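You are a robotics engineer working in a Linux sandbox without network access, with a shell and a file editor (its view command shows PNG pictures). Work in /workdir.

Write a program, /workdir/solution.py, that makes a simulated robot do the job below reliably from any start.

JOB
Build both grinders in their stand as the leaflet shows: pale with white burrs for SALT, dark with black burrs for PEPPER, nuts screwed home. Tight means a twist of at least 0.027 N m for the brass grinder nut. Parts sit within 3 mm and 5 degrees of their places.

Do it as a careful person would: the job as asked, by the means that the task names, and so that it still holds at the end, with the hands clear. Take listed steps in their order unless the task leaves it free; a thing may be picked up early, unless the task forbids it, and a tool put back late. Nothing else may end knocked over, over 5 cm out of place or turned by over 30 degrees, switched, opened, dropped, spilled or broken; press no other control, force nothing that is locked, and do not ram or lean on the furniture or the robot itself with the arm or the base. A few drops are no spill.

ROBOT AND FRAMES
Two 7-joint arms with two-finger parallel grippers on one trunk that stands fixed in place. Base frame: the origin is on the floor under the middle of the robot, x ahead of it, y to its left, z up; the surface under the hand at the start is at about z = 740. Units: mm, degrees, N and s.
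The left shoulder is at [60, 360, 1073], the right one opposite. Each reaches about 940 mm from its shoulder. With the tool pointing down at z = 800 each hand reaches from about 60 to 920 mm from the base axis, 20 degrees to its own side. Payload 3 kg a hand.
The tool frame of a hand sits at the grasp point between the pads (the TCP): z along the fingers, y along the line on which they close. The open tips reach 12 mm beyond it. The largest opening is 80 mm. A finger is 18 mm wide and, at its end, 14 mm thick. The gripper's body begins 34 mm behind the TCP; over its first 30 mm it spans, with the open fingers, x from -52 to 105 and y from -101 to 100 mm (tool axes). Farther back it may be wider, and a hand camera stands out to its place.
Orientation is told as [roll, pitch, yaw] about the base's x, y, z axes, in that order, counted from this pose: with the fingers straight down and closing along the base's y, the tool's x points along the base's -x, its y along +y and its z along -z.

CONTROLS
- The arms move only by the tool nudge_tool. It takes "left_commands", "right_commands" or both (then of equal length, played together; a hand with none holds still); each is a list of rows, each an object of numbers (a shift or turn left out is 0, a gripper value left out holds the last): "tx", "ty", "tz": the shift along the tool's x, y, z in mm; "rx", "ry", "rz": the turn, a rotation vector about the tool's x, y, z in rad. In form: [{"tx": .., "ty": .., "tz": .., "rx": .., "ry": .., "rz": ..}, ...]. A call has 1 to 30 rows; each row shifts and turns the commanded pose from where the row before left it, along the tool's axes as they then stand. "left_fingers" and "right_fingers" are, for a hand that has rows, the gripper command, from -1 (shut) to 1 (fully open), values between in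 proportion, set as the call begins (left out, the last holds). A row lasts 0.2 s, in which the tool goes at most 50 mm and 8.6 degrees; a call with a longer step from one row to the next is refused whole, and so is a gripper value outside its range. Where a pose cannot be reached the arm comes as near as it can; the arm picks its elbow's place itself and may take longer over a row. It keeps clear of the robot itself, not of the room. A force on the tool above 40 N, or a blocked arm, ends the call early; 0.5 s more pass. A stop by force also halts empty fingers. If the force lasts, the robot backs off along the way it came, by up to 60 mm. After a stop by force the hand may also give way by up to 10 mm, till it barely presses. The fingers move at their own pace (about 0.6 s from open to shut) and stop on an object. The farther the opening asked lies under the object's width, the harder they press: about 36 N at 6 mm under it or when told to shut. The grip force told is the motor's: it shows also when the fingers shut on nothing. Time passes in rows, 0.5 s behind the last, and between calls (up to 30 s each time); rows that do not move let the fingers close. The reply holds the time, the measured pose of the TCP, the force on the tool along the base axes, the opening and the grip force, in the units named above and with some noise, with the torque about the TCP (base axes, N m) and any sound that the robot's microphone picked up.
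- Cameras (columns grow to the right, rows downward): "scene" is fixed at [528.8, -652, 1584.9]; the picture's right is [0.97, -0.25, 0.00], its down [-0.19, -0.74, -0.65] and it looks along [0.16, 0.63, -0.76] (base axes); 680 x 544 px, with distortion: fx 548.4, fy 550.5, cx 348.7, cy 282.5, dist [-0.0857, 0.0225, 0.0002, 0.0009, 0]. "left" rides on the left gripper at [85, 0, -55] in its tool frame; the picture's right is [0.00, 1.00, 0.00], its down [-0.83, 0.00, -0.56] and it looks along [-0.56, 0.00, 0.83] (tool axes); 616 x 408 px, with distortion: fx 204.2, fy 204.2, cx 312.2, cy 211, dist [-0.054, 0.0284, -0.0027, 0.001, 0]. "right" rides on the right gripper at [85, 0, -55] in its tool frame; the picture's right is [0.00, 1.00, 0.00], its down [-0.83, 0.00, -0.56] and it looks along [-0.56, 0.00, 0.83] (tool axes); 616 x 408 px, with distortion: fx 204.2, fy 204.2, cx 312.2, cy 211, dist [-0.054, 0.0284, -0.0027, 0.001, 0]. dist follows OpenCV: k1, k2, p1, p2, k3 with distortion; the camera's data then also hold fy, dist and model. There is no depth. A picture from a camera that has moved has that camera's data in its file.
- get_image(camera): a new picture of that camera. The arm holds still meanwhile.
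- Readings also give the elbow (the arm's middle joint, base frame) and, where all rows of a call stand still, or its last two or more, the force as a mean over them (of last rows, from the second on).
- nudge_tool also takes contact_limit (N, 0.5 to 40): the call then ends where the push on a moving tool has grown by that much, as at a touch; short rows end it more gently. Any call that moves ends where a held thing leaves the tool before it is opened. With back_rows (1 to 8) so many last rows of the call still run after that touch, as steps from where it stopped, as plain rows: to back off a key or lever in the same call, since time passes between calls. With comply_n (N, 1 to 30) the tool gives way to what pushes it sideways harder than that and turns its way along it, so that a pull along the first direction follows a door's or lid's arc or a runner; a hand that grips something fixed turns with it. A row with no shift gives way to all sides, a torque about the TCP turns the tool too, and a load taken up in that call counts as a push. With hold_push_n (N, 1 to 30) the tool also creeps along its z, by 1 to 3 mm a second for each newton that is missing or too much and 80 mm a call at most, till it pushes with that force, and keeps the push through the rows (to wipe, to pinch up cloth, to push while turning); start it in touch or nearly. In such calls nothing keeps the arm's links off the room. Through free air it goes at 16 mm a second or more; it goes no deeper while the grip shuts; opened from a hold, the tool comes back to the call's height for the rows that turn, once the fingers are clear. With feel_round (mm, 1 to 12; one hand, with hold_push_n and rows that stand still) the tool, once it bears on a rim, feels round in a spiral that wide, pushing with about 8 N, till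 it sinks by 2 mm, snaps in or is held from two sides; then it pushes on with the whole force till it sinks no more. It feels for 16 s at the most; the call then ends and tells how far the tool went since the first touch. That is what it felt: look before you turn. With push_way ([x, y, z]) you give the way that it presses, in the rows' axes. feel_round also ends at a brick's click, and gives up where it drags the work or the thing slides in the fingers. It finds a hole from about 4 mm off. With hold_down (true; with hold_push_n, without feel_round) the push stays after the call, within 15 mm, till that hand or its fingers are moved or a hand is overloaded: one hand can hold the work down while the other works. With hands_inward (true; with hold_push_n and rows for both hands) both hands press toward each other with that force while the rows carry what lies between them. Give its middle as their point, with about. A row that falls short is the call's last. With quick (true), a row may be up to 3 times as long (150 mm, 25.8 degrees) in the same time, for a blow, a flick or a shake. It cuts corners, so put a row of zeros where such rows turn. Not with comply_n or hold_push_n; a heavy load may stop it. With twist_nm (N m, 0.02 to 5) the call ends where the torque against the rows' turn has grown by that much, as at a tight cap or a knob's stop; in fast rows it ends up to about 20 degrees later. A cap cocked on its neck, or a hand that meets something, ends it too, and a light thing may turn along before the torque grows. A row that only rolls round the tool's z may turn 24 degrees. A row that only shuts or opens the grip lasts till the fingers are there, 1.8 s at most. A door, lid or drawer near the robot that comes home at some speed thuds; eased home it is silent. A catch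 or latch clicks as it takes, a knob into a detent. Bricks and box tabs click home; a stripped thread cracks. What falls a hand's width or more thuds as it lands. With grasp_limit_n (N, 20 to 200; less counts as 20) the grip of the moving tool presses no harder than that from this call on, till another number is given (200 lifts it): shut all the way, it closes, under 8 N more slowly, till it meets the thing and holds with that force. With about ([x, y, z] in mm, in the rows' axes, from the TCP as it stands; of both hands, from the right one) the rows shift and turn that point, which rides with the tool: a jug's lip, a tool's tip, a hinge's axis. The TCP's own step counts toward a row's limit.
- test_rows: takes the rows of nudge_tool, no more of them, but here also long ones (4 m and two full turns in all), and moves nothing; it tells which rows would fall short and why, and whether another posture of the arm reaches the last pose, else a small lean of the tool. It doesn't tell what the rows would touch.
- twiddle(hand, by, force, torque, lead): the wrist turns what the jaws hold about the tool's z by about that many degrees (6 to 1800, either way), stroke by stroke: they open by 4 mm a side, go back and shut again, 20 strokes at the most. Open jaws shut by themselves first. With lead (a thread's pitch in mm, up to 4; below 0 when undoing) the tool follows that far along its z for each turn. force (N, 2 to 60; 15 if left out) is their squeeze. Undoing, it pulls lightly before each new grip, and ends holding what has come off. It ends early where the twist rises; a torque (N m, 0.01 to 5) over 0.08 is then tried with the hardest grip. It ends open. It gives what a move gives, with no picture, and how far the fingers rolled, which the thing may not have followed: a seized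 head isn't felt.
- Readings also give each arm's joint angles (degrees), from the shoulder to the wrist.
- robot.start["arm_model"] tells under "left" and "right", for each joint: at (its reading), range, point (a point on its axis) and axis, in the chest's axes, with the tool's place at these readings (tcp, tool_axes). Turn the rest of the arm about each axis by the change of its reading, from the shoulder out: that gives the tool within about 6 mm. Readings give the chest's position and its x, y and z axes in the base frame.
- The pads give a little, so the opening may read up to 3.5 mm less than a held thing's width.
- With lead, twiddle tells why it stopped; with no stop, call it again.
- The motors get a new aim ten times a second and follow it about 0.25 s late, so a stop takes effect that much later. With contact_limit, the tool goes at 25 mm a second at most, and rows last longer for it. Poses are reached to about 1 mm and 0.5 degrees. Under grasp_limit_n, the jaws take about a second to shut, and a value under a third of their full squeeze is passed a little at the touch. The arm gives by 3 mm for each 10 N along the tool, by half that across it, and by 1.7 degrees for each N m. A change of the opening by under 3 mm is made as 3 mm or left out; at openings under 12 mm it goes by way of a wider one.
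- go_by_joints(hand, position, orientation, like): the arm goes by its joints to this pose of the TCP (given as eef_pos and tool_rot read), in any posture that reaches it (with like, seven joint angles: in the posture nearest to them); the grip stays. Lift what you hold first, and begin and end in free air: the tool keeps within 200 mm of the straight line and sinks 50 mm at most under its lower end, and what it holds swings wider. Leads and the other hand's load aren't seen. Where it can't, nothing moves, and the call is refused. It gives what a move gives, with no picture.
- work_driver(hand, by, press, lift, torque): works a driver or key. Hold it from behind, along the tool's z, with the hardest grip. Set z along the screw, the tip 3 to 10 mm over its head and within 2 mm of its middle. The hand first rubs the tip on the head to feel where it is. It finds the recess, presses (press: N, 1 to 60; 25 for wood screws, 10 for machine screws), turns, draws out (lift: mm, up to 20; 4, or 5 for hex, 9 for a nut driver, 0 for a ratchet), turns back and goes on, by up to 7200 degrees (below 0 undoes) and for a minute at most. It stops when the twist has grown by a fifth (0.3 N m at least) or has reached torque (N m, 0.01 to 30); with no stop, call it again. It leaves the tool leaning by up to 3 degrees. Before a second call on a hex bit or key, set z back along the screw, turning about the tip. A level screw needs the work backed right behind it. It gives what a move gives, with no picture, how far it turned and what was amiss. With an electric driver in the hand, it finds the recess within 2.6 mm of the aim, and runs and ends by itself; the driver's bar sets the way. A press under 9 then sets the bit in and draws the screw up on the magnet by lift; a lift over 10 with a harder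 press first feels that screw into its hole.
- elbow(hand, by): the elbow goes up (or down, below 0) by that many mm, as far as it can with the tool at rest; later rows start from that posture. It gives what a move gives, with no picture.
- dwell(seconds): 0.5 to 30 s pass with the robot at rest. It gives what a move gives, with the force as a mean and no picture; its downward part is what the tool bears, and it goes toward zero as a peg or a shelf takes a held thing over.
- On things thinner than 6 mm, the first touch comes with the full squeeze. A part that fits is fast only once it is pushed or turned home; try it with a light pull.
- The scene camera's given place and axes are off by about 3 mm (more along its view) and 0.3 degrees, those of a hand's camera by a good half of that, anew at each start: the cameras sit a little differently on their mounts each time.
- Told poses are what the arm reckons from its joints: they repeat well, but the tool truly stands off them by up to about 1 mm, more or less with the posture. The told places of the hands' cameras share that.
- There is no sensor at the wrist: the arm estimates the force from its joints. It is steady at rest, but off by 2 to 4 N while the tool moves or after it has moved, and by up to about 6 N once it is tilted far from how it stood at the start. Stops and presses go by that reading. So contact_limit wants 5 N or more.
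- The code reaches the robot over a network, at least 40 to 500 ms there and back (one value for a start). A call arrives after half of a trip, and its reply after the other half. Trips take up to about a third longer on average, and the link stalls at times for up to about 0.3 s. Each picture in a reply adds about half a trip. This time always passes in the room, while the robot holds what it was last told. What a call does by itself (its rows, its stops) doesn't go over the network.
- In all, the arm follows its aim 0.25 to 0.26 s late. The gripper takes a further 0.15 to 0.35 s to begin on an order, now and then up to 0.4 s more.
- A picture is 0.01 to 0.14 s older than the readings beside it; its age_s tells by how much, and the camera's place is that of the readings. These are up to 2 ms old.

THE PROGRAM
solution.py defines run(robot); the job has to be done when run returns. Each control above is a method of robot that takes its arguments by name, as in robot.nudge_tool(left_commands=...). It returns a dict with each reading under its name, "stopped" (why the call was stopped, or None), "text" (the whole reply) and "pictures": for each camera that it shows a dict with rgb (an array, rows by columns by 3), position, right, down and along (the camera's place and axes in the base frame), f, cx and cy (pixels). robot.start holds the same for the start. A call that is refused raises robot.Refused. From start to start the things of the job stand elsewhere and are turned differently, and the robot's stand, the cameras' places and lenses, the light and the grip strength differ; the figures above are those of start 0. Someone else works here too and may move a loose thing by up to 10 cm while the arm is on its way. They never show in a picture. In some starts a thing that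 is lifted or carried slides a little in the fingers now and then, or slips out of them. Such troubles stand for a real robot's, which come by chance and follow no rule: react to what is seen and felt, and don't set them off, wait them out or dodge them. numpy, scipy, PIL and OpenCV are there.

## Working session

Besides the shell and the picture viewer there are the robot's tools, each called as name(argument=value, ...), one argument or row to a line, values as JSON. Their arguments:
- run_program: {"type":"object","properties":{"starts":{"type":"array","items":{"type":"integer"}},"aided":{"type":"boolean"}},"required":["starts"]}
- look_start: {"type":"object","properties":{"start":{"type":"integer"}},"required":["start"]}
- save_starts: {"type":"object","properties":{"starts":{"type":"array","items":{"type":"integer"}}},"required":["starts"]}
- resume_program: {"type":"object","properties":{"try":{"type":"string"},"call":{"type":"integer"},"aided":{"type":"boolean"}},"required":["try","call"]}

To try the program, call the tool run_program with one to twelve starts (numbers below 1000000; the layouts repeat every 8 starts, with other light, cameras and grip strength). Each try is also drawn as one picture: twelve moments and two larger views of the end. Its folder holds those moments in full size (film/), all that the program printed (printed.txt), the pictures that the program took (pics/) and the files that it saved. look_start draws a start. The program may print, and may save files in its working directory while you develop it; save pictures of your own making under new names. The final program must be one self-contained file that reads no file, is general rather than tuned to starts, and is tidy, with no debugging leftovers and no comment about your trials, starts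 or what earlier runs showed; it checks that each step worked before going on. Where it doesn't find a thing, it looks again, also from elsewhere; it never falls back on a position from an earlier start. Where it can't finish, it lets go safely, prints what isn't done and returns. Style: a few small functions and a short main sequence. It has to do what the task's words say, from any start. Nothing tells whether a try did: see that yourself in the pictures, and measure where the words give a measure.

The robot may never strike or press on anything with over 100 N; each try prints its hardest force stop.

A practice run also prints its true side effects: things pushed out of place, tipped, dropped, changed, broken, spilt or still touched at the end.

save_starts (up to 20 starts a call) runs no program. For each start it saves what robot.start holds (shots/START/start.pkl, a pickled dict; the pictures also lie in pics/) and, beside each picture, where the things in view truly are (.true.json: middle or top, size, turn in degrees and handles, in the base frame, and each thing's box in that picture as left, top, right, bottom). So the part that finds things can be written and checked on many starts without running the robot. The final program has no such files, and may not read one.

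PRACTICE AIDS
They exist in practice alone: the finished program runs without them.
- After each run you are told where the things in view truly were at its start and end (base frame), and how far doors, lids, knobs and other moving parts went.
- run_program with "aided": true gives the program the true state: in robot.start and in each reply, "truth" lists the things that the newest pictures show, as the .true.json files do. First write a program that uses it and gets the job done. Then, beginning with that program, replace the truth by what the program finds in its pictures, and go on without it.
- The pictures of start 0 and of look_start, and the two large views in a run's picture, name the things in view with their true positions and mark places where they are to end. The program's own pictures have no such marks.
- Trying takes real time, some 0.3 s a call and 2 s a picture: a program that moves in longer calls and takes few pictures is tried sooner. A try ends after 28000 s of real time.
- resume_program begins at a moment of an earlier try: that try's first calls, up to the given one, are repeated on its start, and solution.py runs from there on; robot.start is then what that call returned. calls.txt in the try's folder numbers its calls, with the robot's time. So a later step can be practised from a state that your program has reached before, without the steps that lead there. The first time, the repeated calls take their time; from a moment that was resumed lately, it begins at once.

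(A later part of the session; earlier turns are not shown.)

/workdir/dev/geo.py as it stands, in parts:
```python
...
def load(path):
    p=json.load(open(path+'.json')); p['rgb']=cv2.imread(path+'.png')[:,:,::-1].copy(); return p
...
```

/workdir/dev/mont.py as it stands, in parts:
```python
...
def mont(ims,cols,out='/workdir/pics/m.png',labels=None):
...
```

```bash
cd /workdir; cut -c1-230 runs/018_start0/printed.txt | grep -v settle | head -220
```

```text
 plan foot 0 left clear 15 15 [640.  118.  762.9 -22.6  10. ] [760.8  15.1 776.9 -26.2  10. ]
    gripped t 48.7 [639.7 118.5 763.  -22.5  10. ] F [1.6 0.1 0.8] w 53.0 j [  21.   40.    1.  115.   -3.   15. -178.]
    inhand fwd 0.5 side -0.3 bottom -0.1 tilt 0 w 53.0
    inhand fwd 0.6 side -0.6 bottom -0.6 tilt 1 w 53.0
    inhand fwd 0.9 side 0.1 bottom -1.1 tilt 0 w 53.0
    inhand fwd 0.8 side -0.1 bottom -0.8 tilt 0 w 53.0
      >> ["stopped in row 8 (left hand): the force on the tool changed by as much as was asked; the commanded pose now lies on the row's line, as far along as the tool got"]
    down t 63.4 [760.3  15.  784.9 -26.4  10. ] F [0.9 0.1 0. ] w 53.0 j [  24.   60.    3.   72.   -4.   39. -178.]
      >> ['the left tool went since the first touch: [-2.8, 3.2, -5.5]', 'stopped in row 3 (left hand): it sank and bears again, or is held from two sides; the commanded pose is now the measured one']
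    felt t 69.5 [757.5  18.1 779.2 -26.4  10.3] F [-0.2 -0.1 -1.2] w 53.0 j [  23.   59.    4.   73.   -4.   37. -179.]
      >> ["stopped in row 6 (left hand): the force on the tool changed by as much as was asked; the commanded pose now lies on the row's line, as far along as the tool got"]
    down t 71.4 [757.7  17.5 777.  -26.5  10.4] F [-0.5 -0.4  0.3] w 53.0 j [  23.   60.    4.   73.   -4.   37. -179.]
    height error 0.1
    result ([758.0, 17.0, 765.0], 'yaw', -89.0, 'tilt', 0, [754.0, 776.0]) pocket [760.8  15.1]
 plan foot 1 right clear 15 14 [646.  -42.  762.9  28.5  10. ] [787.2 -77.1 776.9 -18.7  10. ]
    gripped t 91.7 [645.6 -42.2 762.6  28.8  10.2] F [-0.5  0.8  0.8] w 53.0 j [  27.   44.    1.  106.   -2.   20. -179.]
    inhand fwd 0.4 side -0.0 bottom 0.3 tilt 0 w 53.0
    inhand fwd -0.1 side -0.0 bottom 0.2 tilt 0 w 53.0
    inhand fwd -0.2 side 0.3 bottom -0.4 tilt 0 w 53.0
    inhand fwd 0.4 side 0.0 bottom -0.8 tilt 0 w 53.0
      >> ["stopped in row 10 (right hand): the force on the tool changed by as much as was asked; the commanded pose now lies on the row's line, as far along as the tool got"]
    down t 107.3 [787.3 -77.6 780.4 -18.7  10. ] F [-0.6  1.   0.2] w 53.0 j [  28.   62.   -8.   68.    1.   43. -138.]
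      >> ['the right tool went since the first touch: [-0.8, -1.5, -4.1]', 'stopped in row 3 (right hand): it sank and bears again, or is held from two sides; the commanded pose is now the measured one']
    felt t 119.2 [786.5 -79.1 776.2 -18.7  10.2] F [-2.9  1.   1.1] w 53.0 j [  27.   61.   -7.   69.   -0.   42. -137.]
    down t 120.4 [787.1 -79.  776.1 -18.7  10.3] F [-3.   0.8  5.1] w 53.0 j [  27.   62.   -8.   69.   -0.   42. -137.]
    height error -0.8
    result ([788.0, -79.0, 765.0], 'yaw', -104.0, 'tilt', 0, [754.0, 776.0]) pocket [786.2 -77.1]
 plan shaft 0 right clear 15 15 [ 861.  -310.   865.7   23.6   25. ] [759.8  15.1 877.7  28.2  25. ]
    gripped t 136.3 [ 861.5 -310.1  866.    24.    25.1] F [-2.5  1.1  1.2] w 6.0 j [ -14.   53.   21.   80.  -12.   26. -198.]
    inhand fwd 0.5 side -0.1 bottom -0.3 tilt 1 w 6.0
    inhand fwd 0.4 side -0.1 bottom -0.5 tilt 1 w 6.0
    inhand fwd 0.3 side -0.3 bottom -0.6 tilt 1 w 6.0
    inhand fwd 1.0 side 0.2 bottom -0.3 tilt 1 w 6.0
      >> ["stopped in row 15 (right hand): the force on the tool changed by as much as was asked; the commanded pose now lies on the row's line, as far along as the tool got"]
    down t 154.7 [759.1  15.7 878.2  28.1  25. ] F [-1.   0.6  0.4] w 6.0 j [  12.   49.   19.   84.  -28.   25. -164.]
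    height error 0.5
    result ([758.0, 16.0, 830.0], 'yaw', -62.0, 'tilt', 0, [759.0, 902.0]) pocket [759.8  14.1]
 plan shaft 1 right clear 15 15 [ 856.  -240.   865.7    8.6   25. ] [786.2 -78.1 877.7  31.2  25. ]
    gripped t 168.8 [ 855.1 -240.7  865.4    8.4   24.8] F [-2.8  1.1  1. ] w 6.0 j [  -3.   52.   15.   81.  -22.   25. -167.]
    inhand fwd 0.8 side -0.4 bottom 0.3 tilt 0 w 6.0
    inhand fwd 1.3 side -0.4 bottom 0.4 tilt 0 w 6.0
    inhand fwd 1.9 side -0.5 bottom 0.3 tilt 0 w 6.0
    inhand fwd 1.5 side -0.2 bottom 0.1 tilt 0 w 6.0
      >> ["stopped in row 16 (right hand): the force on the tool changed by as much as was asked; the commanded pose now lies on the row's line, as far along as the tool got"]
    down t 185.4 [786.1 -79.8 877.7  31.5  25. ] F [-2.1  0.5  0.8] w 6.0 j [   0.   48.   24.   89.  -25.   23. -177.]
    height error 0.0
    result ([788.0, -79.0, 830.0], 'yaw', -59.0, 'tilt', 0, [759.0, 902.0]) pocket [786.2 -78.1]
 plan ring 0 left clear 15 15 [654.  252.  757.9 -10.3  20. ] [759.8  14.1 875.9 -26.3  20. ]
  !! MOVED ring 0 [654. 252.] ([615.0, 203.0, 749.0], 'yaw', -60.0, 'tilt', 0, [740.0, 758.0])
 plan ring 0 left clear 15 15 [615.  203.  757.9 -15.8  20. ] [759.8  14.1 875.9 -26.3  20. ]
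  !! MOVED ring 0 [615. 203.] ([592.0, 174.0, 749.0], 'yaw', -59.0, 'tilt', 0, [740.0, 758.0])
 plan ring 0 left clear 15 15 [592.  174.  757.9 -19.3  20. ] [759.8  14.1 875.9 -26.3  20. ]
    gripped t 213.1 [591.4 174.1 757.9 -19.1  20.4] F [-1.2  0.1 -0.2] w 32.6 j [  19.   36.   -2.  133.   -9.   -9. -172.]
    inhand fwd 0.6 side 0.1 bottom -0.0 tilt 0 w 32.6
    inhand fwd 0.3 side 0.5 bottom -0.7 tilt 0 w 32.6
    inhand fwd 0.3 side 0.0 bottom -0.5 tilt 0 w 32.6
    inhand fwd 0.3 side 0.3 bottom -0.1 tilt 1 w 32.6
    down t 227.2 [757.9  16.  876.3 -26.3  19.8] F [-0.7  0.2  0.8] w 32.6 j [  21.   46.    6.   86.   -8.   29. -175.]
    height error 0.4
    result ([758.0, 16.0, 779.0], 'yaw', -66.0, 'tilt', 0, [770.0, 788.0]) pocket [759.8  14.1]
 plan ring 1 right clear 15 15 [ 632.  -233.   757.9   12.5   20. ] [786.2 -78.1 875.9  41.2  20. ]
    gripped t 245.6 [ 631.4 -232.5  758.1   12.4   19.6] F [-0.9  1.4  0.2] w 32.6 j [   7.   38.   -0.  125.  -40.   -3. -146.]
    inhand fwd 0.7 side 0.4 bottom -0.3 tilt 0 w 32.6
    inhand fwd -0.1 side -0.1 bottom 0.0 tilt 0 w 32.6
    inhand fwd 0.5 side -0.7 bottom -0.5 tilt 1 w 32.6
    inhand fwd 1.0 side 0.2 bottom -0.6 tilt 1 w 32.6
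    down t 258.7 [786.5 -79.5 876.1  41.2  19.9] F [-2.1  1.2 -0.6] w 32.6 j [  -5.   52.   32.   84.  -27.   34. -188.]
    height error 0.2
    result ([787.0, -79.0, 779.0], 'yaw', -38.0, 'tilt', 0, [770.0, 788.0]) pocket [786.2 -78.1]
 plan spring 0 left clear 7 15 [829.  127.  759.2  53.1  25. ] [759.8  14.1 875.2 -26.3  25. ]
    gripped t 277.1 [829.1 126.2 759.1  53.1  24.8] F [-0.8 -0.2  0. ] w 12.9 j [ 25.  73.  -8.  50. -21.  52. -92.]
    inhand fwd 1.2 side -0.2 bottom 0.1 tilt 0 w 12.9
    inhand fwd 1.2 side 0.5 bottom -0.0 tilt 0 w 12.9
    inhand fwd 0.9 side -0.1 bottom 0.3 tilt 0 w 12.9
    inhand fwd 1.0 side -0.7 bottom -0.0 tilt 0 w 12.9
    down t 292.7 [757.3  16.8 875.5 -26.4  25. ] F [ 0.1 -0.5  2.4] w 12.9 j [  12.   46.   15.   90.  -24.   22. -165.]
    height error 0.3
    result ([758.0, 16.0, 796.0], 'yaw', 174.0, 'tilt', 0, [785.0, 807.0]) pocket [759.8  14.1]
 plan spring 1 right clear 14 14 [ 809.  -176.   757.2  -56.2    5. ] [786.2 -78.1 873.2 -18.8   5. ]
    gripped t 311.8 [ 808.8 -175.4  757.7  -56.3    5. ] F [-1.8  1.4 -1.1] w 13.6 j [  4.  67.  17.  61. -26.  54. -97.]
    inhand fwd 0.6 side -0.2 bottom -0.5 tilt 0 w 13.6
    inhand fwd 1.1 side 0.1 bottom -0.6 tilt 0 w 13.6
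    inhand fwd 0.4 side 1.0 bottom -0.3 tilt 0 w 13.6
    inhand fwd 0.4 side 0.1 bottom -0.4 tilt 0 w 13.6
    down t 326.9 [787.2 -80.7 873.2 -18.9   4.9] F [-0.9  2.   0.3] w 13.6 j [   6.   57.   26.   65.  -28.   60. -127.]
    height error -0.0
    result ([787.0, -78.0, 796.0], 'yaw', -45.0, 'tilt', 0, [785.0, 807.0]) pocket [786.2 -78.1]
 plan body 1 left clear 15 14 [813.  193.  824.8 -12.5  45. ] [786.2 -78.1 854.8  28.9  45. ]
    gripped t 344.6 [812.8 193.1 824.7 -12.8  44.8] F [1.1 0.  0.7] w 49.0 j [  15.   52.   -7.   97.  -21.  -15. -157.]
    inhand fwd 0.2 side -0.1 bottom 0.2 tilt 0 w 49.0
    inhand fwd 0.6 side 0.1 bottom -0.2 tilt 0 w 49.0
    inhand fwd 0.3 side 0.5 bottom -0.4 tilt 1 w 49.0
    inhand fwd 0.0 side -0.1 bottom 0.4 tilt 0 w 49.0
      >> ["stopped in row 12 (left hand): the force on the tool changed by as much as was asked; the commanded pose now lies on the row's line, as far along as the tool got"]
    down t 362.6 [787.9 -80.  854.7  28.9  45. ] F [-0.7  2.4  0. ] w 49.0 j [ 53.  75. -34.  47. -14.  48. -96.]
    height error -0.1
    result ([788.0, -80.0, 815.0], 'yaw', -39.0, 'tilt', 0, [770.0, 860.0]) pocket [786.2 -78.1]
 plan body 0 left clear 15 15 [895.  302.  824.8  -4.   45. ] [759.8  14.1 854.8 -26.3  45. ]
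    gripped t 377.1 [894.4 302.3 825.5  -3.8  45. ] F [ 0.   0.3 -1.4] w 49.3 j [   1.   62.    0.   77.  -22.   -4. -160.]
    inhand fwd 0.6 side -0.3 bottom -0.7 tilt 0 w 49.3
    inhand fwd 0.7 side -0.1 bottom -0.7 tilt 0 w 49.3
    inhand fwd 0.4 side -0.1 bottom -1.0 tilt 0 w 49.3
    inhand fwd 0.3 side -0.1 bottom -1.0 tilt 0 w 49.3
    down t 390.2 [757.8  16.2 855.2 -26.1  45. ] F [-2.9  1.1  5.7] w 49.3 j [  28.   50.   -7.   96.  -30.  -12. -148.]
    height error 0.4
    result ([758.0, 16.0, 815.0], 'yaw', -117.0, 'tilt', 0, [770.0, 860.0]) pocket [759.8  14.1]
 plan crown 0 left clear 15 15 [784.  278.  762.9  -6.5  15. ] [759.8  14.1 875.9 -26.3  15. ]
    gripped t 406.2 [784.  278.  762.1  -6.5  15. ] F [ 0.9  1.1 -0.7] w 51.3 j [  -5.   53.   12.   92.  -23.   22. -165.]
    inhand fwd 0.0 side 0.0 bottom 0.8 tilt 0 w 51.3
    inhand fwd -0.2 side 0.2 bottom 0.3 tilt 0 w 51.3
    inhand fwd 0.4 side 0.2 bottom 0.4 tilt 0 w 51.3
    inhand fwd 0.4 side 0.1 bottom 0.1 tilt 0 w 51.3
    shoulder t 418.5 [757.1  16.3 911.1 -26.2  15.1] F [ 0.8 -1.5  4. ] w 51.3 j [   8.   47.   24.   81.  -25.   42. -167.]
      >> ["stopped in row 6 (left hand): the force on the tool changed by as much as was asked; the commanded pose now lies on the row's line, as far along as the tool got"]
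    preload t 420.2 [757.2  16.2 911.1 -26.2  15.3] F [ 1.  -0.4  0.2] w 51.3 j [   8.   47.   24.   81.  -25.   42. -167.]
    turned t 426.0 [756.9  16.1 875.1  73.7  15.2] F [0.3 0.  0.7] w 51.3 j [ 29.  61.   1.  52. -16.  72. -71.]
    down t 430.5 [756.6  16.4 875.2 -26.5  15.1] F [-1.1  0.   4.1] w 51.3 j [   7.   50.   25.   81.  -28.   39. -165.]
    height error -0.7
    result ([757.0, 16.0, 872.0], 'yaw', -94.0, 'tilt', 0, [853.0, 892.0]) pocket [759.8  14.1]
 plan crown 1 right clear 15 15 [ 707.  -288.   763.4    6.3   20. ] [786.2 -78.1 876.4  41.2  20. ]
    gripped t 449.1 [ 707.8 -288.2  762.6    6.1   20. ] F [-0.4  1.7  0.1] w 50.5 j [  -8.   44.   10.  112.  -42.    6. -147.]
    inhand fwd -0.8 side 0.3 bottom 0.8 tilt 0 w 50.5
    inhand fwd -1.0 side 0.1 bottom 1.1 tilt 0 w 50.5
    inhand fwd -1.5 side -0.5 bottom 0.2 tilt 0 w 50.5
    inhand fwd -1.1 side -0.1 bottom 0.7 tilt 0 w 50.5
    shoulder t 461.2 [789.  -77.9 910.6  40.9  20.2] F [-2.4  2.   3.3] w 50.5 j [  -8.   51.   37.   83.  -31.   37. -186.]
      >> ["stopped in row 5 (right hand): the force on the tool changed by as much as was asked; the commanded pose now lies on the row's line, as far along as the tool got"]
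    preload t 462.9 [789.2 -77.7 910.6  40.9  20.4] F [-2.3  1.3  1.2] w 50.5 j [  -8.   51.   37.   83.  -32.   37. -185.]
    turned t 468.6 [788.5 -76.4 882.4 -58.8  20.2] F [-3.   0.7  5.5] w 50.5 j [ 22.  56.   5.  61. -28.  64. -84.]
    down t 473.4 [788.8 -78.7 875.1  41.1  20.1] F [-3.1  1.1  3.6] w 50.5 j [  -8.   54.   36.   82.  -34.   35. -185.]
    height error -1.3
    result ([788.0, -79.0, 872.0], 'yaw', -37.0, 'tilt', 0, [853.0, 892.0]) pocket [786.2 -78.1]
 plan nut 0 left clear 15 15 [886.  370.  757.4   0.7  15. ] [759.8  14.1 914.9 -26.3  15. ]
    gripped t 493.0 [885.6 370.3 757.2   0.6  14.9] F [ 1.5 -1.4  0.5] w 19.0 j [ -10.   74.   16.   52.  -21.   41. -172.]
    inhand fwd 0.4 side -0.3 bottom 0.2 tilt 0 w 19.0
    inhand fwd 0.1 side -0.7 bottom 0.5 tilt 0 w 19.0
    inhand fwd 0.2 side -0.7 bottom -0.1 tilt 0 w 19.0
    inhand fwd 0.2 side -0.2 bottom -0.2 tilt 1 w 19.0
      >> ["stopped in row 9 (left hand): the force on the tool changed by as much as was asked; the commanded pose now lies on the row's line, as far along as the tool got"]
    down t 505.4 [756.9  16.7 914.4 -26.   15.1] F [ 1.  -0.2 -0.1] w 19.0 j [   6.   47.   26.   81.  -27.   43. -166.]
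    height error -0.5
    turn0 t 520.1 [755.9  17.1 915.5 153.5  -0.1] F [ 1.4 -0.8  1.3] w 34.2 j [26. 53. -0. 60.  0. 67. -0.]
       nut ([758.0, 16.0, 906.0], 'yaw', -156.0, 'tilt', 0, [897.0, 914.0]) crown ([758.0, 17.0, 872.0], 'yaw', -93.0, 'tilt', 0, [853.0, 892.0])
      >> ['fingers rolled: 920.0', 'strokes: 6']
    turn t 581.1 [755.7  17.8 914.5 -46.4   0.3] F [-0.5 -0.2 -1.7] w 31.3 j [   8.   57.   32.   60.  -29.   70. -189.]
       nut ([758.0, 16.0, 904.0], 'yaw', 5.0, 'tilt', 0, [895.0, 913.0]) crown ([758.0, 16.0, 872.0], 'yaw', 157.0, 'tilt', 0, [853.0, 892.0])
      >> ['fingers rolled: 900.0', 'strokes: 6']
    turn t 649.5 [753.4  16.8 914.5 -46.7   0.4] F [-0.5  1.2 -2.1] w 31.3 j [   8.   56.   32.   62.  -30.   68. -188.]
       nut ([758.0, 16.0, 902.0], 'yaw', -172.0, 'tilt', 0, [894.0, 911.0]) crown ([758.0, 16.0, 872.0], 'yaw', 75.0, 'tilt', 0, [853.0, 892.0])
      test_rows right hand would fall short: row 4, 5, 6 (row 4: the arm would meet the other arm; short by 101.0 mm and 48.0 degrees; another posture of the arm reaches the last pose)
   rows ok False
    pre t 666.8 [ 668.7   60.4  941.6 -206.3  -83.8] F [-1.6 -1.2 -3. ] w 77.5 j [ 99.  81. -74.  96. -24.  32. 113.]
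    at t 672.3 [ 748.1   20.5  872.9 -206.5  -83.7] F [-2.2  0.2 -1.7] w 77.5 j [ 84.  90. -72.  83. -22.  30. 116.]
    holds t 675.5 [ 748.1   20.7  872.8 -206.5  -83.7] F [-1.8  0.1 -1.8] w 50.0 j [ 84.  90. -72.  83. -22.  30. 116.]
      >> ['fingers rolled: 50.0', 'strokes: 1']
    tight t 682.3 [755.5  17.4 912.  103.7  -0.2] F [ 0.2 -0.9 -1.5] w 31.1 j [ 20.  54.  10.  60.  -9.  67. -47.]
       nut ([758.0, 15.0, 902.0], 'yaw', 139.0, 'tilt', 0, [894.0, 911.0]) crown ([758.0, 15.0, 873.0], 'yaw', 75.0, 'tilt', 0, [853.0, 892.0])
      >> ['fingers rolled: 50.0', 'strokes: 1']
    tight t 691.2 [756.   16.9 910.9 103.7  -0. ] F [-0.2  0.4 -2.2] w 31.3 j [ 20.  54.  10.  60.  -9.  67. -46.]
       nut ([758.0, 15.0, 902.0], 'yaw', 89.0, 'tilt', 0, [893.0, 911.0]) crown ([758.0, 15.0, 873.0], 'yaw', 75.0, 'tilt', 0, [853.0, 892.0])
      >> ['fingers rolled: 50.0', 'strokes: 1']
    tight t 699.9 [756.7  16.4 911.  103.8   0.3] F [-1.2 -0.3 -0.8] w 31.1 j [ 20.  54.  10.  59.  -9.  68. -46.]
       nut ([758.0, 15.0, 902.0], 'yaw', 40.0, 'tilt', 0, [893.0, 910.0]) crown ([758.0, 15.0, 873.0], 'yaw', 75.0, 'tilt', 0, [853.0, 892.0])
      >> ['fingers rolled: 50.0', 'strokes: 1']
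    tight t 708.7 [755.8  17.1 912.1 103.9   0. ] F [-0.4  1.2 -1.4] w 31.1 j [ 20.  54.  11.  60.  -9.  67. -46.]
       nut ([758.0, 15.0, 902.0], 'yaw', -9.0, 'tilt', 0, [893.0, 910.0]) crown ([758.0, 15.0, 873.0], 'yaw', 75.0, 'tilt', 0, [853.0, 892.0])
      >> ['fingers rolled: 50.0', 'strokes: 1']
    tight t 717.4 [756.   16.6 911.5 103.7  -0.1] F [-0.2 -0.1  0.8] w 31.3 j [ 20.  54.  11.  60. -10.  67. -46.]
       nut ([758.0, 15.0, 902.0], 'yaw', -59.0, 'tilt', 0, [893.0, 910.0]) crown ([758.0, 15.0, 873.0], 'yaw', 75.0, 'tilt', 0, [853.0, 892.0])
      >> ['fingers rolled: 50.0', 'strokes: 1']
    tight t 726.3 [755.9  17.  911.5 104.    0.1] F [ 0.   0.1 -1.7] w 31.1 j [ 20.  54.  11.  60. -10.  67. -46.]
       nut ([758.0, 15.0, 902.0], 'yaw', -108.0, 'tilt', 0, [893.0, 910.0]) crown ([758.0, 15.0, 873.0], 'yaw', 75.0, 'tilt', 0, [853.0, 892.0])
      >> ['fingers rolled: 50.0', 'strokes: 1']
    tight t 735.3 [756.3  16.9 911.4 103.8  -0.1] F [-0.6  0.8 -0.5] w 31.3 j [ 20.  54.  11.  60. -10.  67. -46.]
       nut ([758.0, 15.0, 901.0], 'yaw', -157.0, 'tilt', 0, [893.0, 910.0]) crown ([758.0, 15.0, 873.0], 'yaw', 75.0, 'tilt', 0, [853.0, 892.0])
      >> ['fingers rolled: 50.0', 'strokes: 1']
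    tight t 744.5 [756.4  17.  910.7 103.6   0. ] F [ 0.5 -0.6 -2.1] w 31.3 j [ 20.  54.  11.  60. -10.  67. -46.]
       nut ([758.0, 15.0, 901.0], 'yaw', 153.0, 'tilt', 0, [893.0, 910.0]) crown ([758.0, 15.0, 873.0], 'yaw', 75.0, 'tilt', 0, [853.0, 892.0])
      >> ['fingers rolled: 50.0', 'strokes: 1']
    tight t 753.5 [756.   16.6 910.9 103.8   0.1] F [-0.5  1.2 -0.8] w 30.9 j [ 20.  54.  12.  60. -10.  67. -46.]
       nut ([758.0, 15.0, 901.0], 'yaw', 103.0, 'tilt', 0, [893.0, 910.0]) crown ([758.0, 15.0, 873.0], 'yaw', 75.0, 'tilt', 0, [853.0, 892.0])
      >> ['fingers rolled: 50.0', 'strokes: 1']
    tight t 762.2 [755.8  16.5 912.6 104.   -0. ] F [-0.9  0.7 -0.5] w 31.3 j [ 20.  54.  12.  60. -10.  67. -46.]
       nut ([758.0, 15.0, 901.0], 'yaw', 54.0, 'tilt', 0, [893.0, 910.0]) crown ([758.0, 15.0, 872.0], 'yaw', 75.0, 'tilt', 0, [853.0, 892.0])
      >> ['fingers rolled: 50.0', 'strokes: 1']
    tight t 771.8 [757.   17.1 911.6 103.3  -0.1] F [ 0.1 -1.3 -2.5] w 31.3 j [ 19.  54.  12.  60. -10.  67. -46.]
       nut ([758.0, 15.0, 901.0], 'yaw', 4.0, 'tilt', 0, [892.0, 910.0]) crown ([758.0, 15.0, 873.0], 'yaw', 75.0, 'tilt', 0, [853.0, 892.0])
      >> ['fingers rolled: 2.0', 'strokes: 2', 'stopped: the twist at the wrist rose to the torque asked for']
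    tight t 786.6 [755.8  16.9 911.6 145.5   0.2] F [-1.  -0.9 -2.1] w 31.1 j [23. 54.  5. 60. -5. 67. -6.]
       nut ([758.0, 15.0, 901.0], 'yaw', 6.0, 'tilt', 0, [892.0, 910.0]) crown ([758.0, 15.0, 873.0], 'yaw', 75.0, 'tilt', 0, [853.0, 892.0])
    back t 799.6 [ 579.4 -400.2  999.7   -0.    10.1] F [-2.4  0.9 -0.4] w 78.0 j [   3.   -4.   -8.  137.    0.   36. -185.]
    result ([758.0, 15.0, 901.0], 'yaw', 6.0, 'tilt', 0, [892.0, 910.0]) pocket [759.8  14.1]
 plan nut 1 right clear 15 15 [ 752.  -381.   757.4   -1.7   15. ] [786.2 -78.1 914.9  21.2  15. ]
    gripped t 817.1 [ 751.4 -381.1  756.5   -1.7   14.9] F [-1.7  0.4  0.7] w 18.9 j [   2.   48.   -4.  102.    8.   16. -185.]
    inhand fwd 0.6 side 0.1 bottom 0.9 tilt 0 w 18.9
    inhand fwd 1.0 side 0.5 bottom 0.9 tilt 0 w 18.9
    inhand fwd -0.3 side -0.3 bottom 0.4 tilt 1 w 18.9
    inhand fwd 0.6 side -0.2 bottom 0.2 tilt 0 w 18.9
    down t 830.8 [788.3 -78.8 913.9  21.4  15.3] F [-2.7 -0.4  5. ] w 18.9 j [  20.   44.    1.   81.   -1.   40. -180.]
    height error -1.0
    turn0 t 845.0 [ 788.   -79.1  915.3 -159.1   -0.1] F [-0.7 -0.2  1. ] w 33.8 j [ 35.  58. -26.  57.  24.  70.  -9.]
       nut ([788.0, -79.0, 906.0], 'yaw', -45.0, 'tilt', 0, [897.0, 914.0]) crown ([788.0, -79.0, 872.0], 'yaw', -38.0, 'tilt', 0, [853.0, 892.0])
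      >> ['fingers rolled: 1010.0', 'strokes: 7']
    turn t 914.9 [ 789.   -78.1  913.5 -269.3   -0.8] F [-2.2  0.3  0. ] w 31.1 j [ 29.  57. -14.  54.  12.  71. 106.]
       nut ([789.0, -78.0, 904.0], 'yaw', 25.0, 'tilt', 0, [895.0, 912.0]) crown ([788.0, -78.0, 872.0], 'yaw', -137.0, 'tilt', 0, [853.0, 892.0])
      >> ['fingers rolled: 900.0', 'strokes: 6']
    turn t 981.3 [ 788.7  -77.1  912.9 -269.9   -0.5] F [-0.6  1.1  0.8] w 31.3 j [ 28.  57. -12.  55.  11.  70. 107.]
       nut ([788.0, -77.0, 902.0], 'yaw', -155.0, 'tilt', 1, [894.0, 911.0]) crown ([788.0, -78.0, 872.0], 'yaw', 28.0, 'tilt', 0, [853.0, 892.0])
      test_rows left hand would fall short: row 4, 5, 6 (row 4: the arm would meet the other arm; short by 104.0 mm and 43.0 degrees; another posture of the arm reaches the last pose)
   rows ok False
    pre t 995.5 [ 697.5 -114.5  942.8  201.3  -84. ] F [ 1.4  1.1 -3. ] w 78.2 j [ 92.  82. -72.  83. -24.  34. 111.]
    at t 1000.1 [779.8 -82.3 872.4 201.2 -84. ] F [ 2.   1.  -2.3] w 78.2 j [ 75.  92. -71.  64. -23.  34. 113.]
    holds t 1003.2 [780.  -82.  872.5 201.2 -84. ] F [ 1.8  0.9 -2.3] w 50.8 j [ 75.  92. -71.  64. -23.  34. 113.]
      >> ['fingers rolled: 50.0', 'strokes: 1']
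    tight t 1009.8 [ 788.1  -79.   912.2 -209.1    0.2] F [-1.1  1.4 -1.3] w 31.1 j [22. 55. -3. 57.  2. 68. 49.]
       nut ([788.0, -79.0, 902.0], 'yaw', 156.0, 'tilt', 0, [894.0, 911.0]) crown ([788.0, -79.0, 872.0], 'yaw', 28.0, 'tilt', 0, [853.0, 892.0])
      >> ['fingers rolled: 50.0', 'strokes: 1']
    tight t 1018.8 [ 787.5  -79.1  910.9 -208.8    0.2] F [-2.1  2.2  0. ] w 31.1 j [23. 55. -3. 58.  2. 68. 49.]
       nut ([788.0, -79.0, 902.0], 'yaw', 106.0, 'tilt', 0, [893.0, 911.0]) crown ([788.0, -79.0, 872.0], 'yaw', 28.0, 'tilt', 0, [853.0, 892.0])
      >> ['fingers rolled: 50.0', 'strokes: 1']
```

```bash
cd /workdir; for r in 014 015 016 017 018; do ls -ld --time-style=full-iso runs/${r}_start0/solution.py runs/${r}_start0/printed.txt runs/${r}_start0/film.png | awk '{print $7,$9}'; done; ls -l --time-style=full-iso runs/018_start0/pics/*.png | awk '{print $7,$9}' | awk 'NR%8==1'; ls runs/018_start0/pics/*.png | wc -l; ps aux | head -20; nproc
```

```text
00:00:00.000000000 runs/014_start0/film.png
21:55:17.036116630 runs/014_start0/printed.txt
21:46:23.464301034 runs/014_start0/solution.py
00:00:00.000000000 runs/015_start0/film.png
22:03:20.188095989 runs/015_start0/printed.txt
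21:57:36.900062847 runs/015_start0/solution.py
00:00:00.000000000 runs/016_start0/film.png
22:06:52.005887186 runs/016_start0/printed.txt
22:04:40.024396301 runs/016_start0/solution.py
00:00:00.000000000 runs/017_start0/film.png
22:11:30.268823603 runs/017_start0/printed.txt
22:11:05.765457854 runs/017_start0/solution.py
00:00:00.000000000 runs/018_start0/film.png
23:12:22.615919020 runs/018_start0/printed.txt
22:18:31.935218075 runs/018_start0/solution.py
00:00:00.000000000 runs/018_start0/pics/000_left.png
00:00:00.000000000 runs/018_start0/pics/025_right.png
00:00:00.000000000 runs/018_start0/pics/054_left.png
00:00:00.000000000 runs/018_start0/pics/091_right.png
00:00:00.000000000 runs/018_start0/pics/127_right.png
00:00:00.000000000 runs/018_start0/pics/160_right.png
00:00:00.000000000 runs/018_start0/pics/194_left.png
00:00:00.000000000 runs/018_start0/pics/227_right.png
00:00:00.000000000 runs/018_start0/pics/258_left.png
00:00:00.000000000 runs/018_start0/pics/290_right.png
00:00:00.000000000 runs/018_start0/pics/321_left.png
00:00:00.000000000 runs/018_start0/pics/350_left.png
00:00:00.000000000 runs/018_start0/pics/379_left.png
00:00:00.000000000 runs/018_start0/pics/413_right.png
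00:00:00.000000000 runs/018_start0/pics/445_left.png
00:00:00.000000000 runs/018_start0/pics/477_left.png
00:00:00.000000000 runs/018_start0/pics/505_left.png
00:00:00.000000000 runs/018_start0/pics/531_left.png
00:00:00.000000000 runs/018_start0/pics/566_right.png
00:00:00.000000000 runs/018_start0/pics/600_right.png
00:00:00.000000000 runs/018_start0/pics/625_right.png
163
USER       PID %CPU %MEM    VSZ   RSS TTY      STAT START   TIME COMMAND
root         1  0.1  0.3  64908 12808 ?        S<Ll 20:21   0:19 /process_api --firecracker-init --addr 0.0.0.0:2024 --max-ws-buffer-size 32768 --block-local-connections --log-vsock-port 5002 --control-vsock-port 5001 --listen-vsock-port 2024 --tcp-readiness-only --auth-required
root         2  0.0  0.0      0     0 ?        S    20:21   0:00 [kthreadd]
root         3  0.0  0.0      0     0 ?        S    20:21   0:00 [pool_workqueue_release]
root         4  0.0  0.0      0     0 ?        I<   20:21   0:00 [kworker/R-rcu_gp]
root         5  0.0  0.0      0     0 ?        I<   20:21   0:00 [kworker/R-sync_wq]
root         6  0.0  0.0      0     0 ?        I<   20:21   0:00 [kworker/R-kvfree_rcu_reclaim]
root         7  0.0  0.0      0     0 ?        I<   20:21   0:00 [kworker/R-slub_flushwq]
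root         8  0.0  0.0      0     0 ?        I<   20:21   0:00 [kworker/R-netns]
root        10  0.0  0.0      0     0 ?        I<   20:21   0:00 [kworker/0:0H-kblockd]
root        13  0.0  0.0      0     0 ?        I<   20:21   0:00 [kworker/R-mm_percpu_wq]
root        14  0.0  0.0      0     0 ?        S    20:21   0:00 [ksoftirqd/0]
root        15  0.0  0.0      0     0 ?        I    20:21   0:00 [rcu_preempt]
root        16  0.0  0.0      0     0 ?        S    20:21   0:00 [rcu_exp_par_gp_kthread_worker/0]
root        17  0.0  0.0      0     0 ?        S    20:21   0:00 [rcu_exp_gp_kthread_worker]
root        18  0.0  0.0      0     0 ?        S    20:21   0:00 [migration/0]
root        19  0.0  0.0      0     0 ?        I<   20:21   0:00 [kworker/R-vmap_drain]
root        20  0.0  0.0      0     0 ?        I<   20:21   0:00 [kworker/R-vmap_drain_helpers]
root        21  0.0  0.0      0     0 ?        S    20:21   0:00 [cpuhp/0]
root        22  0.0  0.0      0     0 ?        S    20:21   0:00 [cpuhp/1]
2
```

View /workdir/runs/018_start0/film.png

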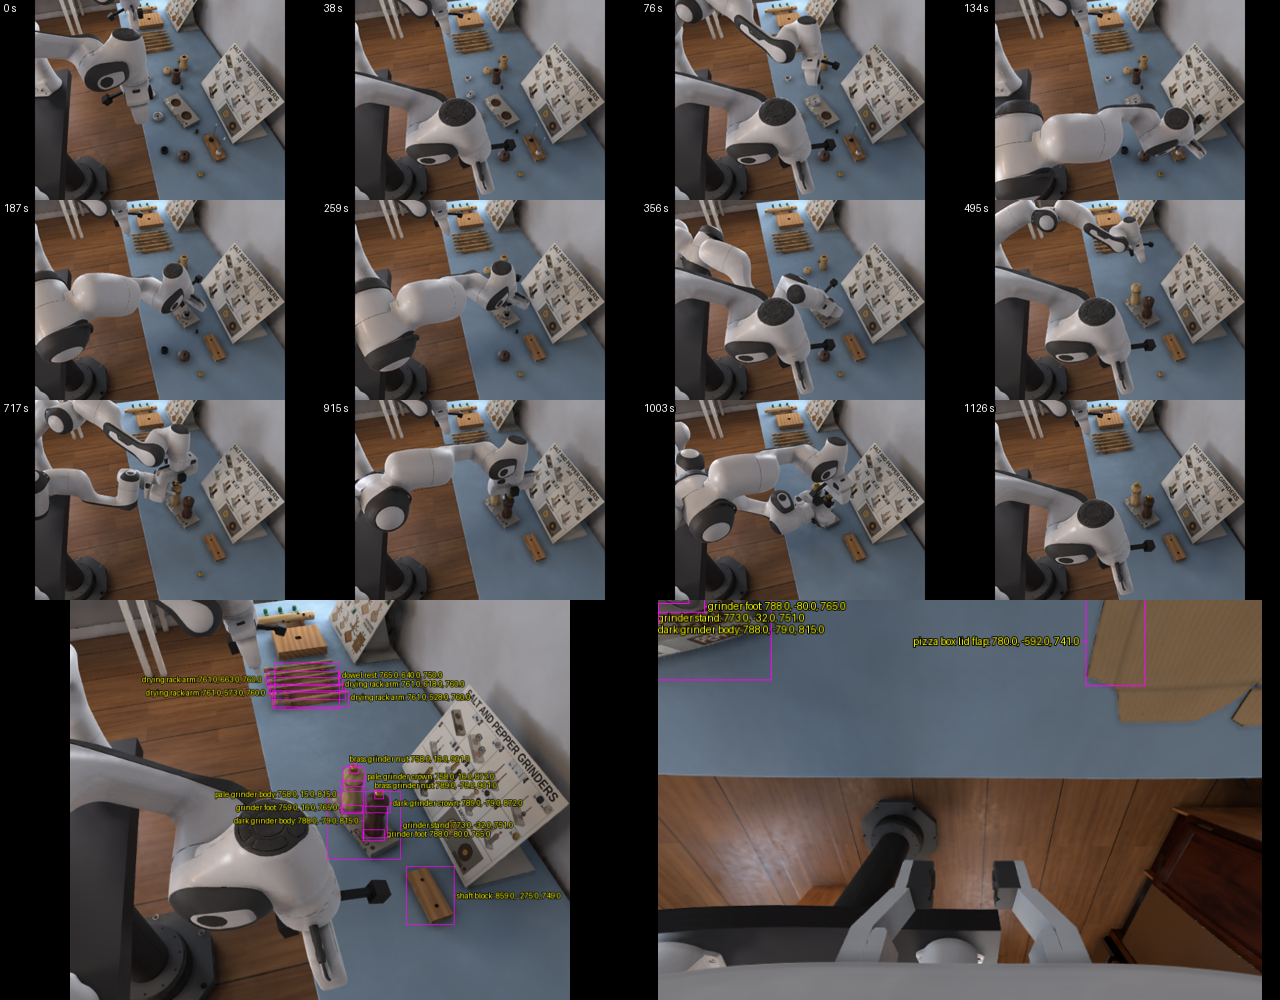

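```bash
cd /workdir; cat > dev/data.py <<'EOF'
import sys,glob,pickle,os; sys.path.insert(0,'/workdir/dev')
from geo import *; from mont import mont
def runlog(run):
    d=glob.glob(f'/workdir/runs/{run}*')[0]; L=pickle.load(open(d+'/log.pkl','rb'))
    fs=sorted([f[:-4] for f in glob.glob(d+'/pics/*.png') if not f.endswith('_scene.png') and not os.path.basename(f).startswith('000_')],key=lambda f:int(os.path.basename(f).split('_')[0]))
    assert len(fs)>=len(L),(len(fs),len(L))
    for e,f in zip(L,fs):
        assert f.endswith(e['side']); e['file']=f
    return L
def pic(e): return load(e['file'])
def bgr(e): return np.ascontiguousarray(pic(e)['rgb'][:,:,::-1])
EOF
python - <<'EOF'
import sys; sys.path.insert(0,'dev')
from data import *
L=runlog('018')
S=[e for e in L if e['tag']=='survey']; mont([bgr(e) for e in S],3,'pics/m.png')
S=[e for e in L if e['tag']=='target']; mont([bgr(e)[60:380,130:490] for e in S],5,'pics/a.png',[e['kind'] for e in S])
S=[e for e in L if e['tag']=='entry']; mont([bgr(e)[60:380,130:490] for e in S],5,'pics/b.png',[e['kind'] for e in S])
EOF
```

```text
(no output)
```

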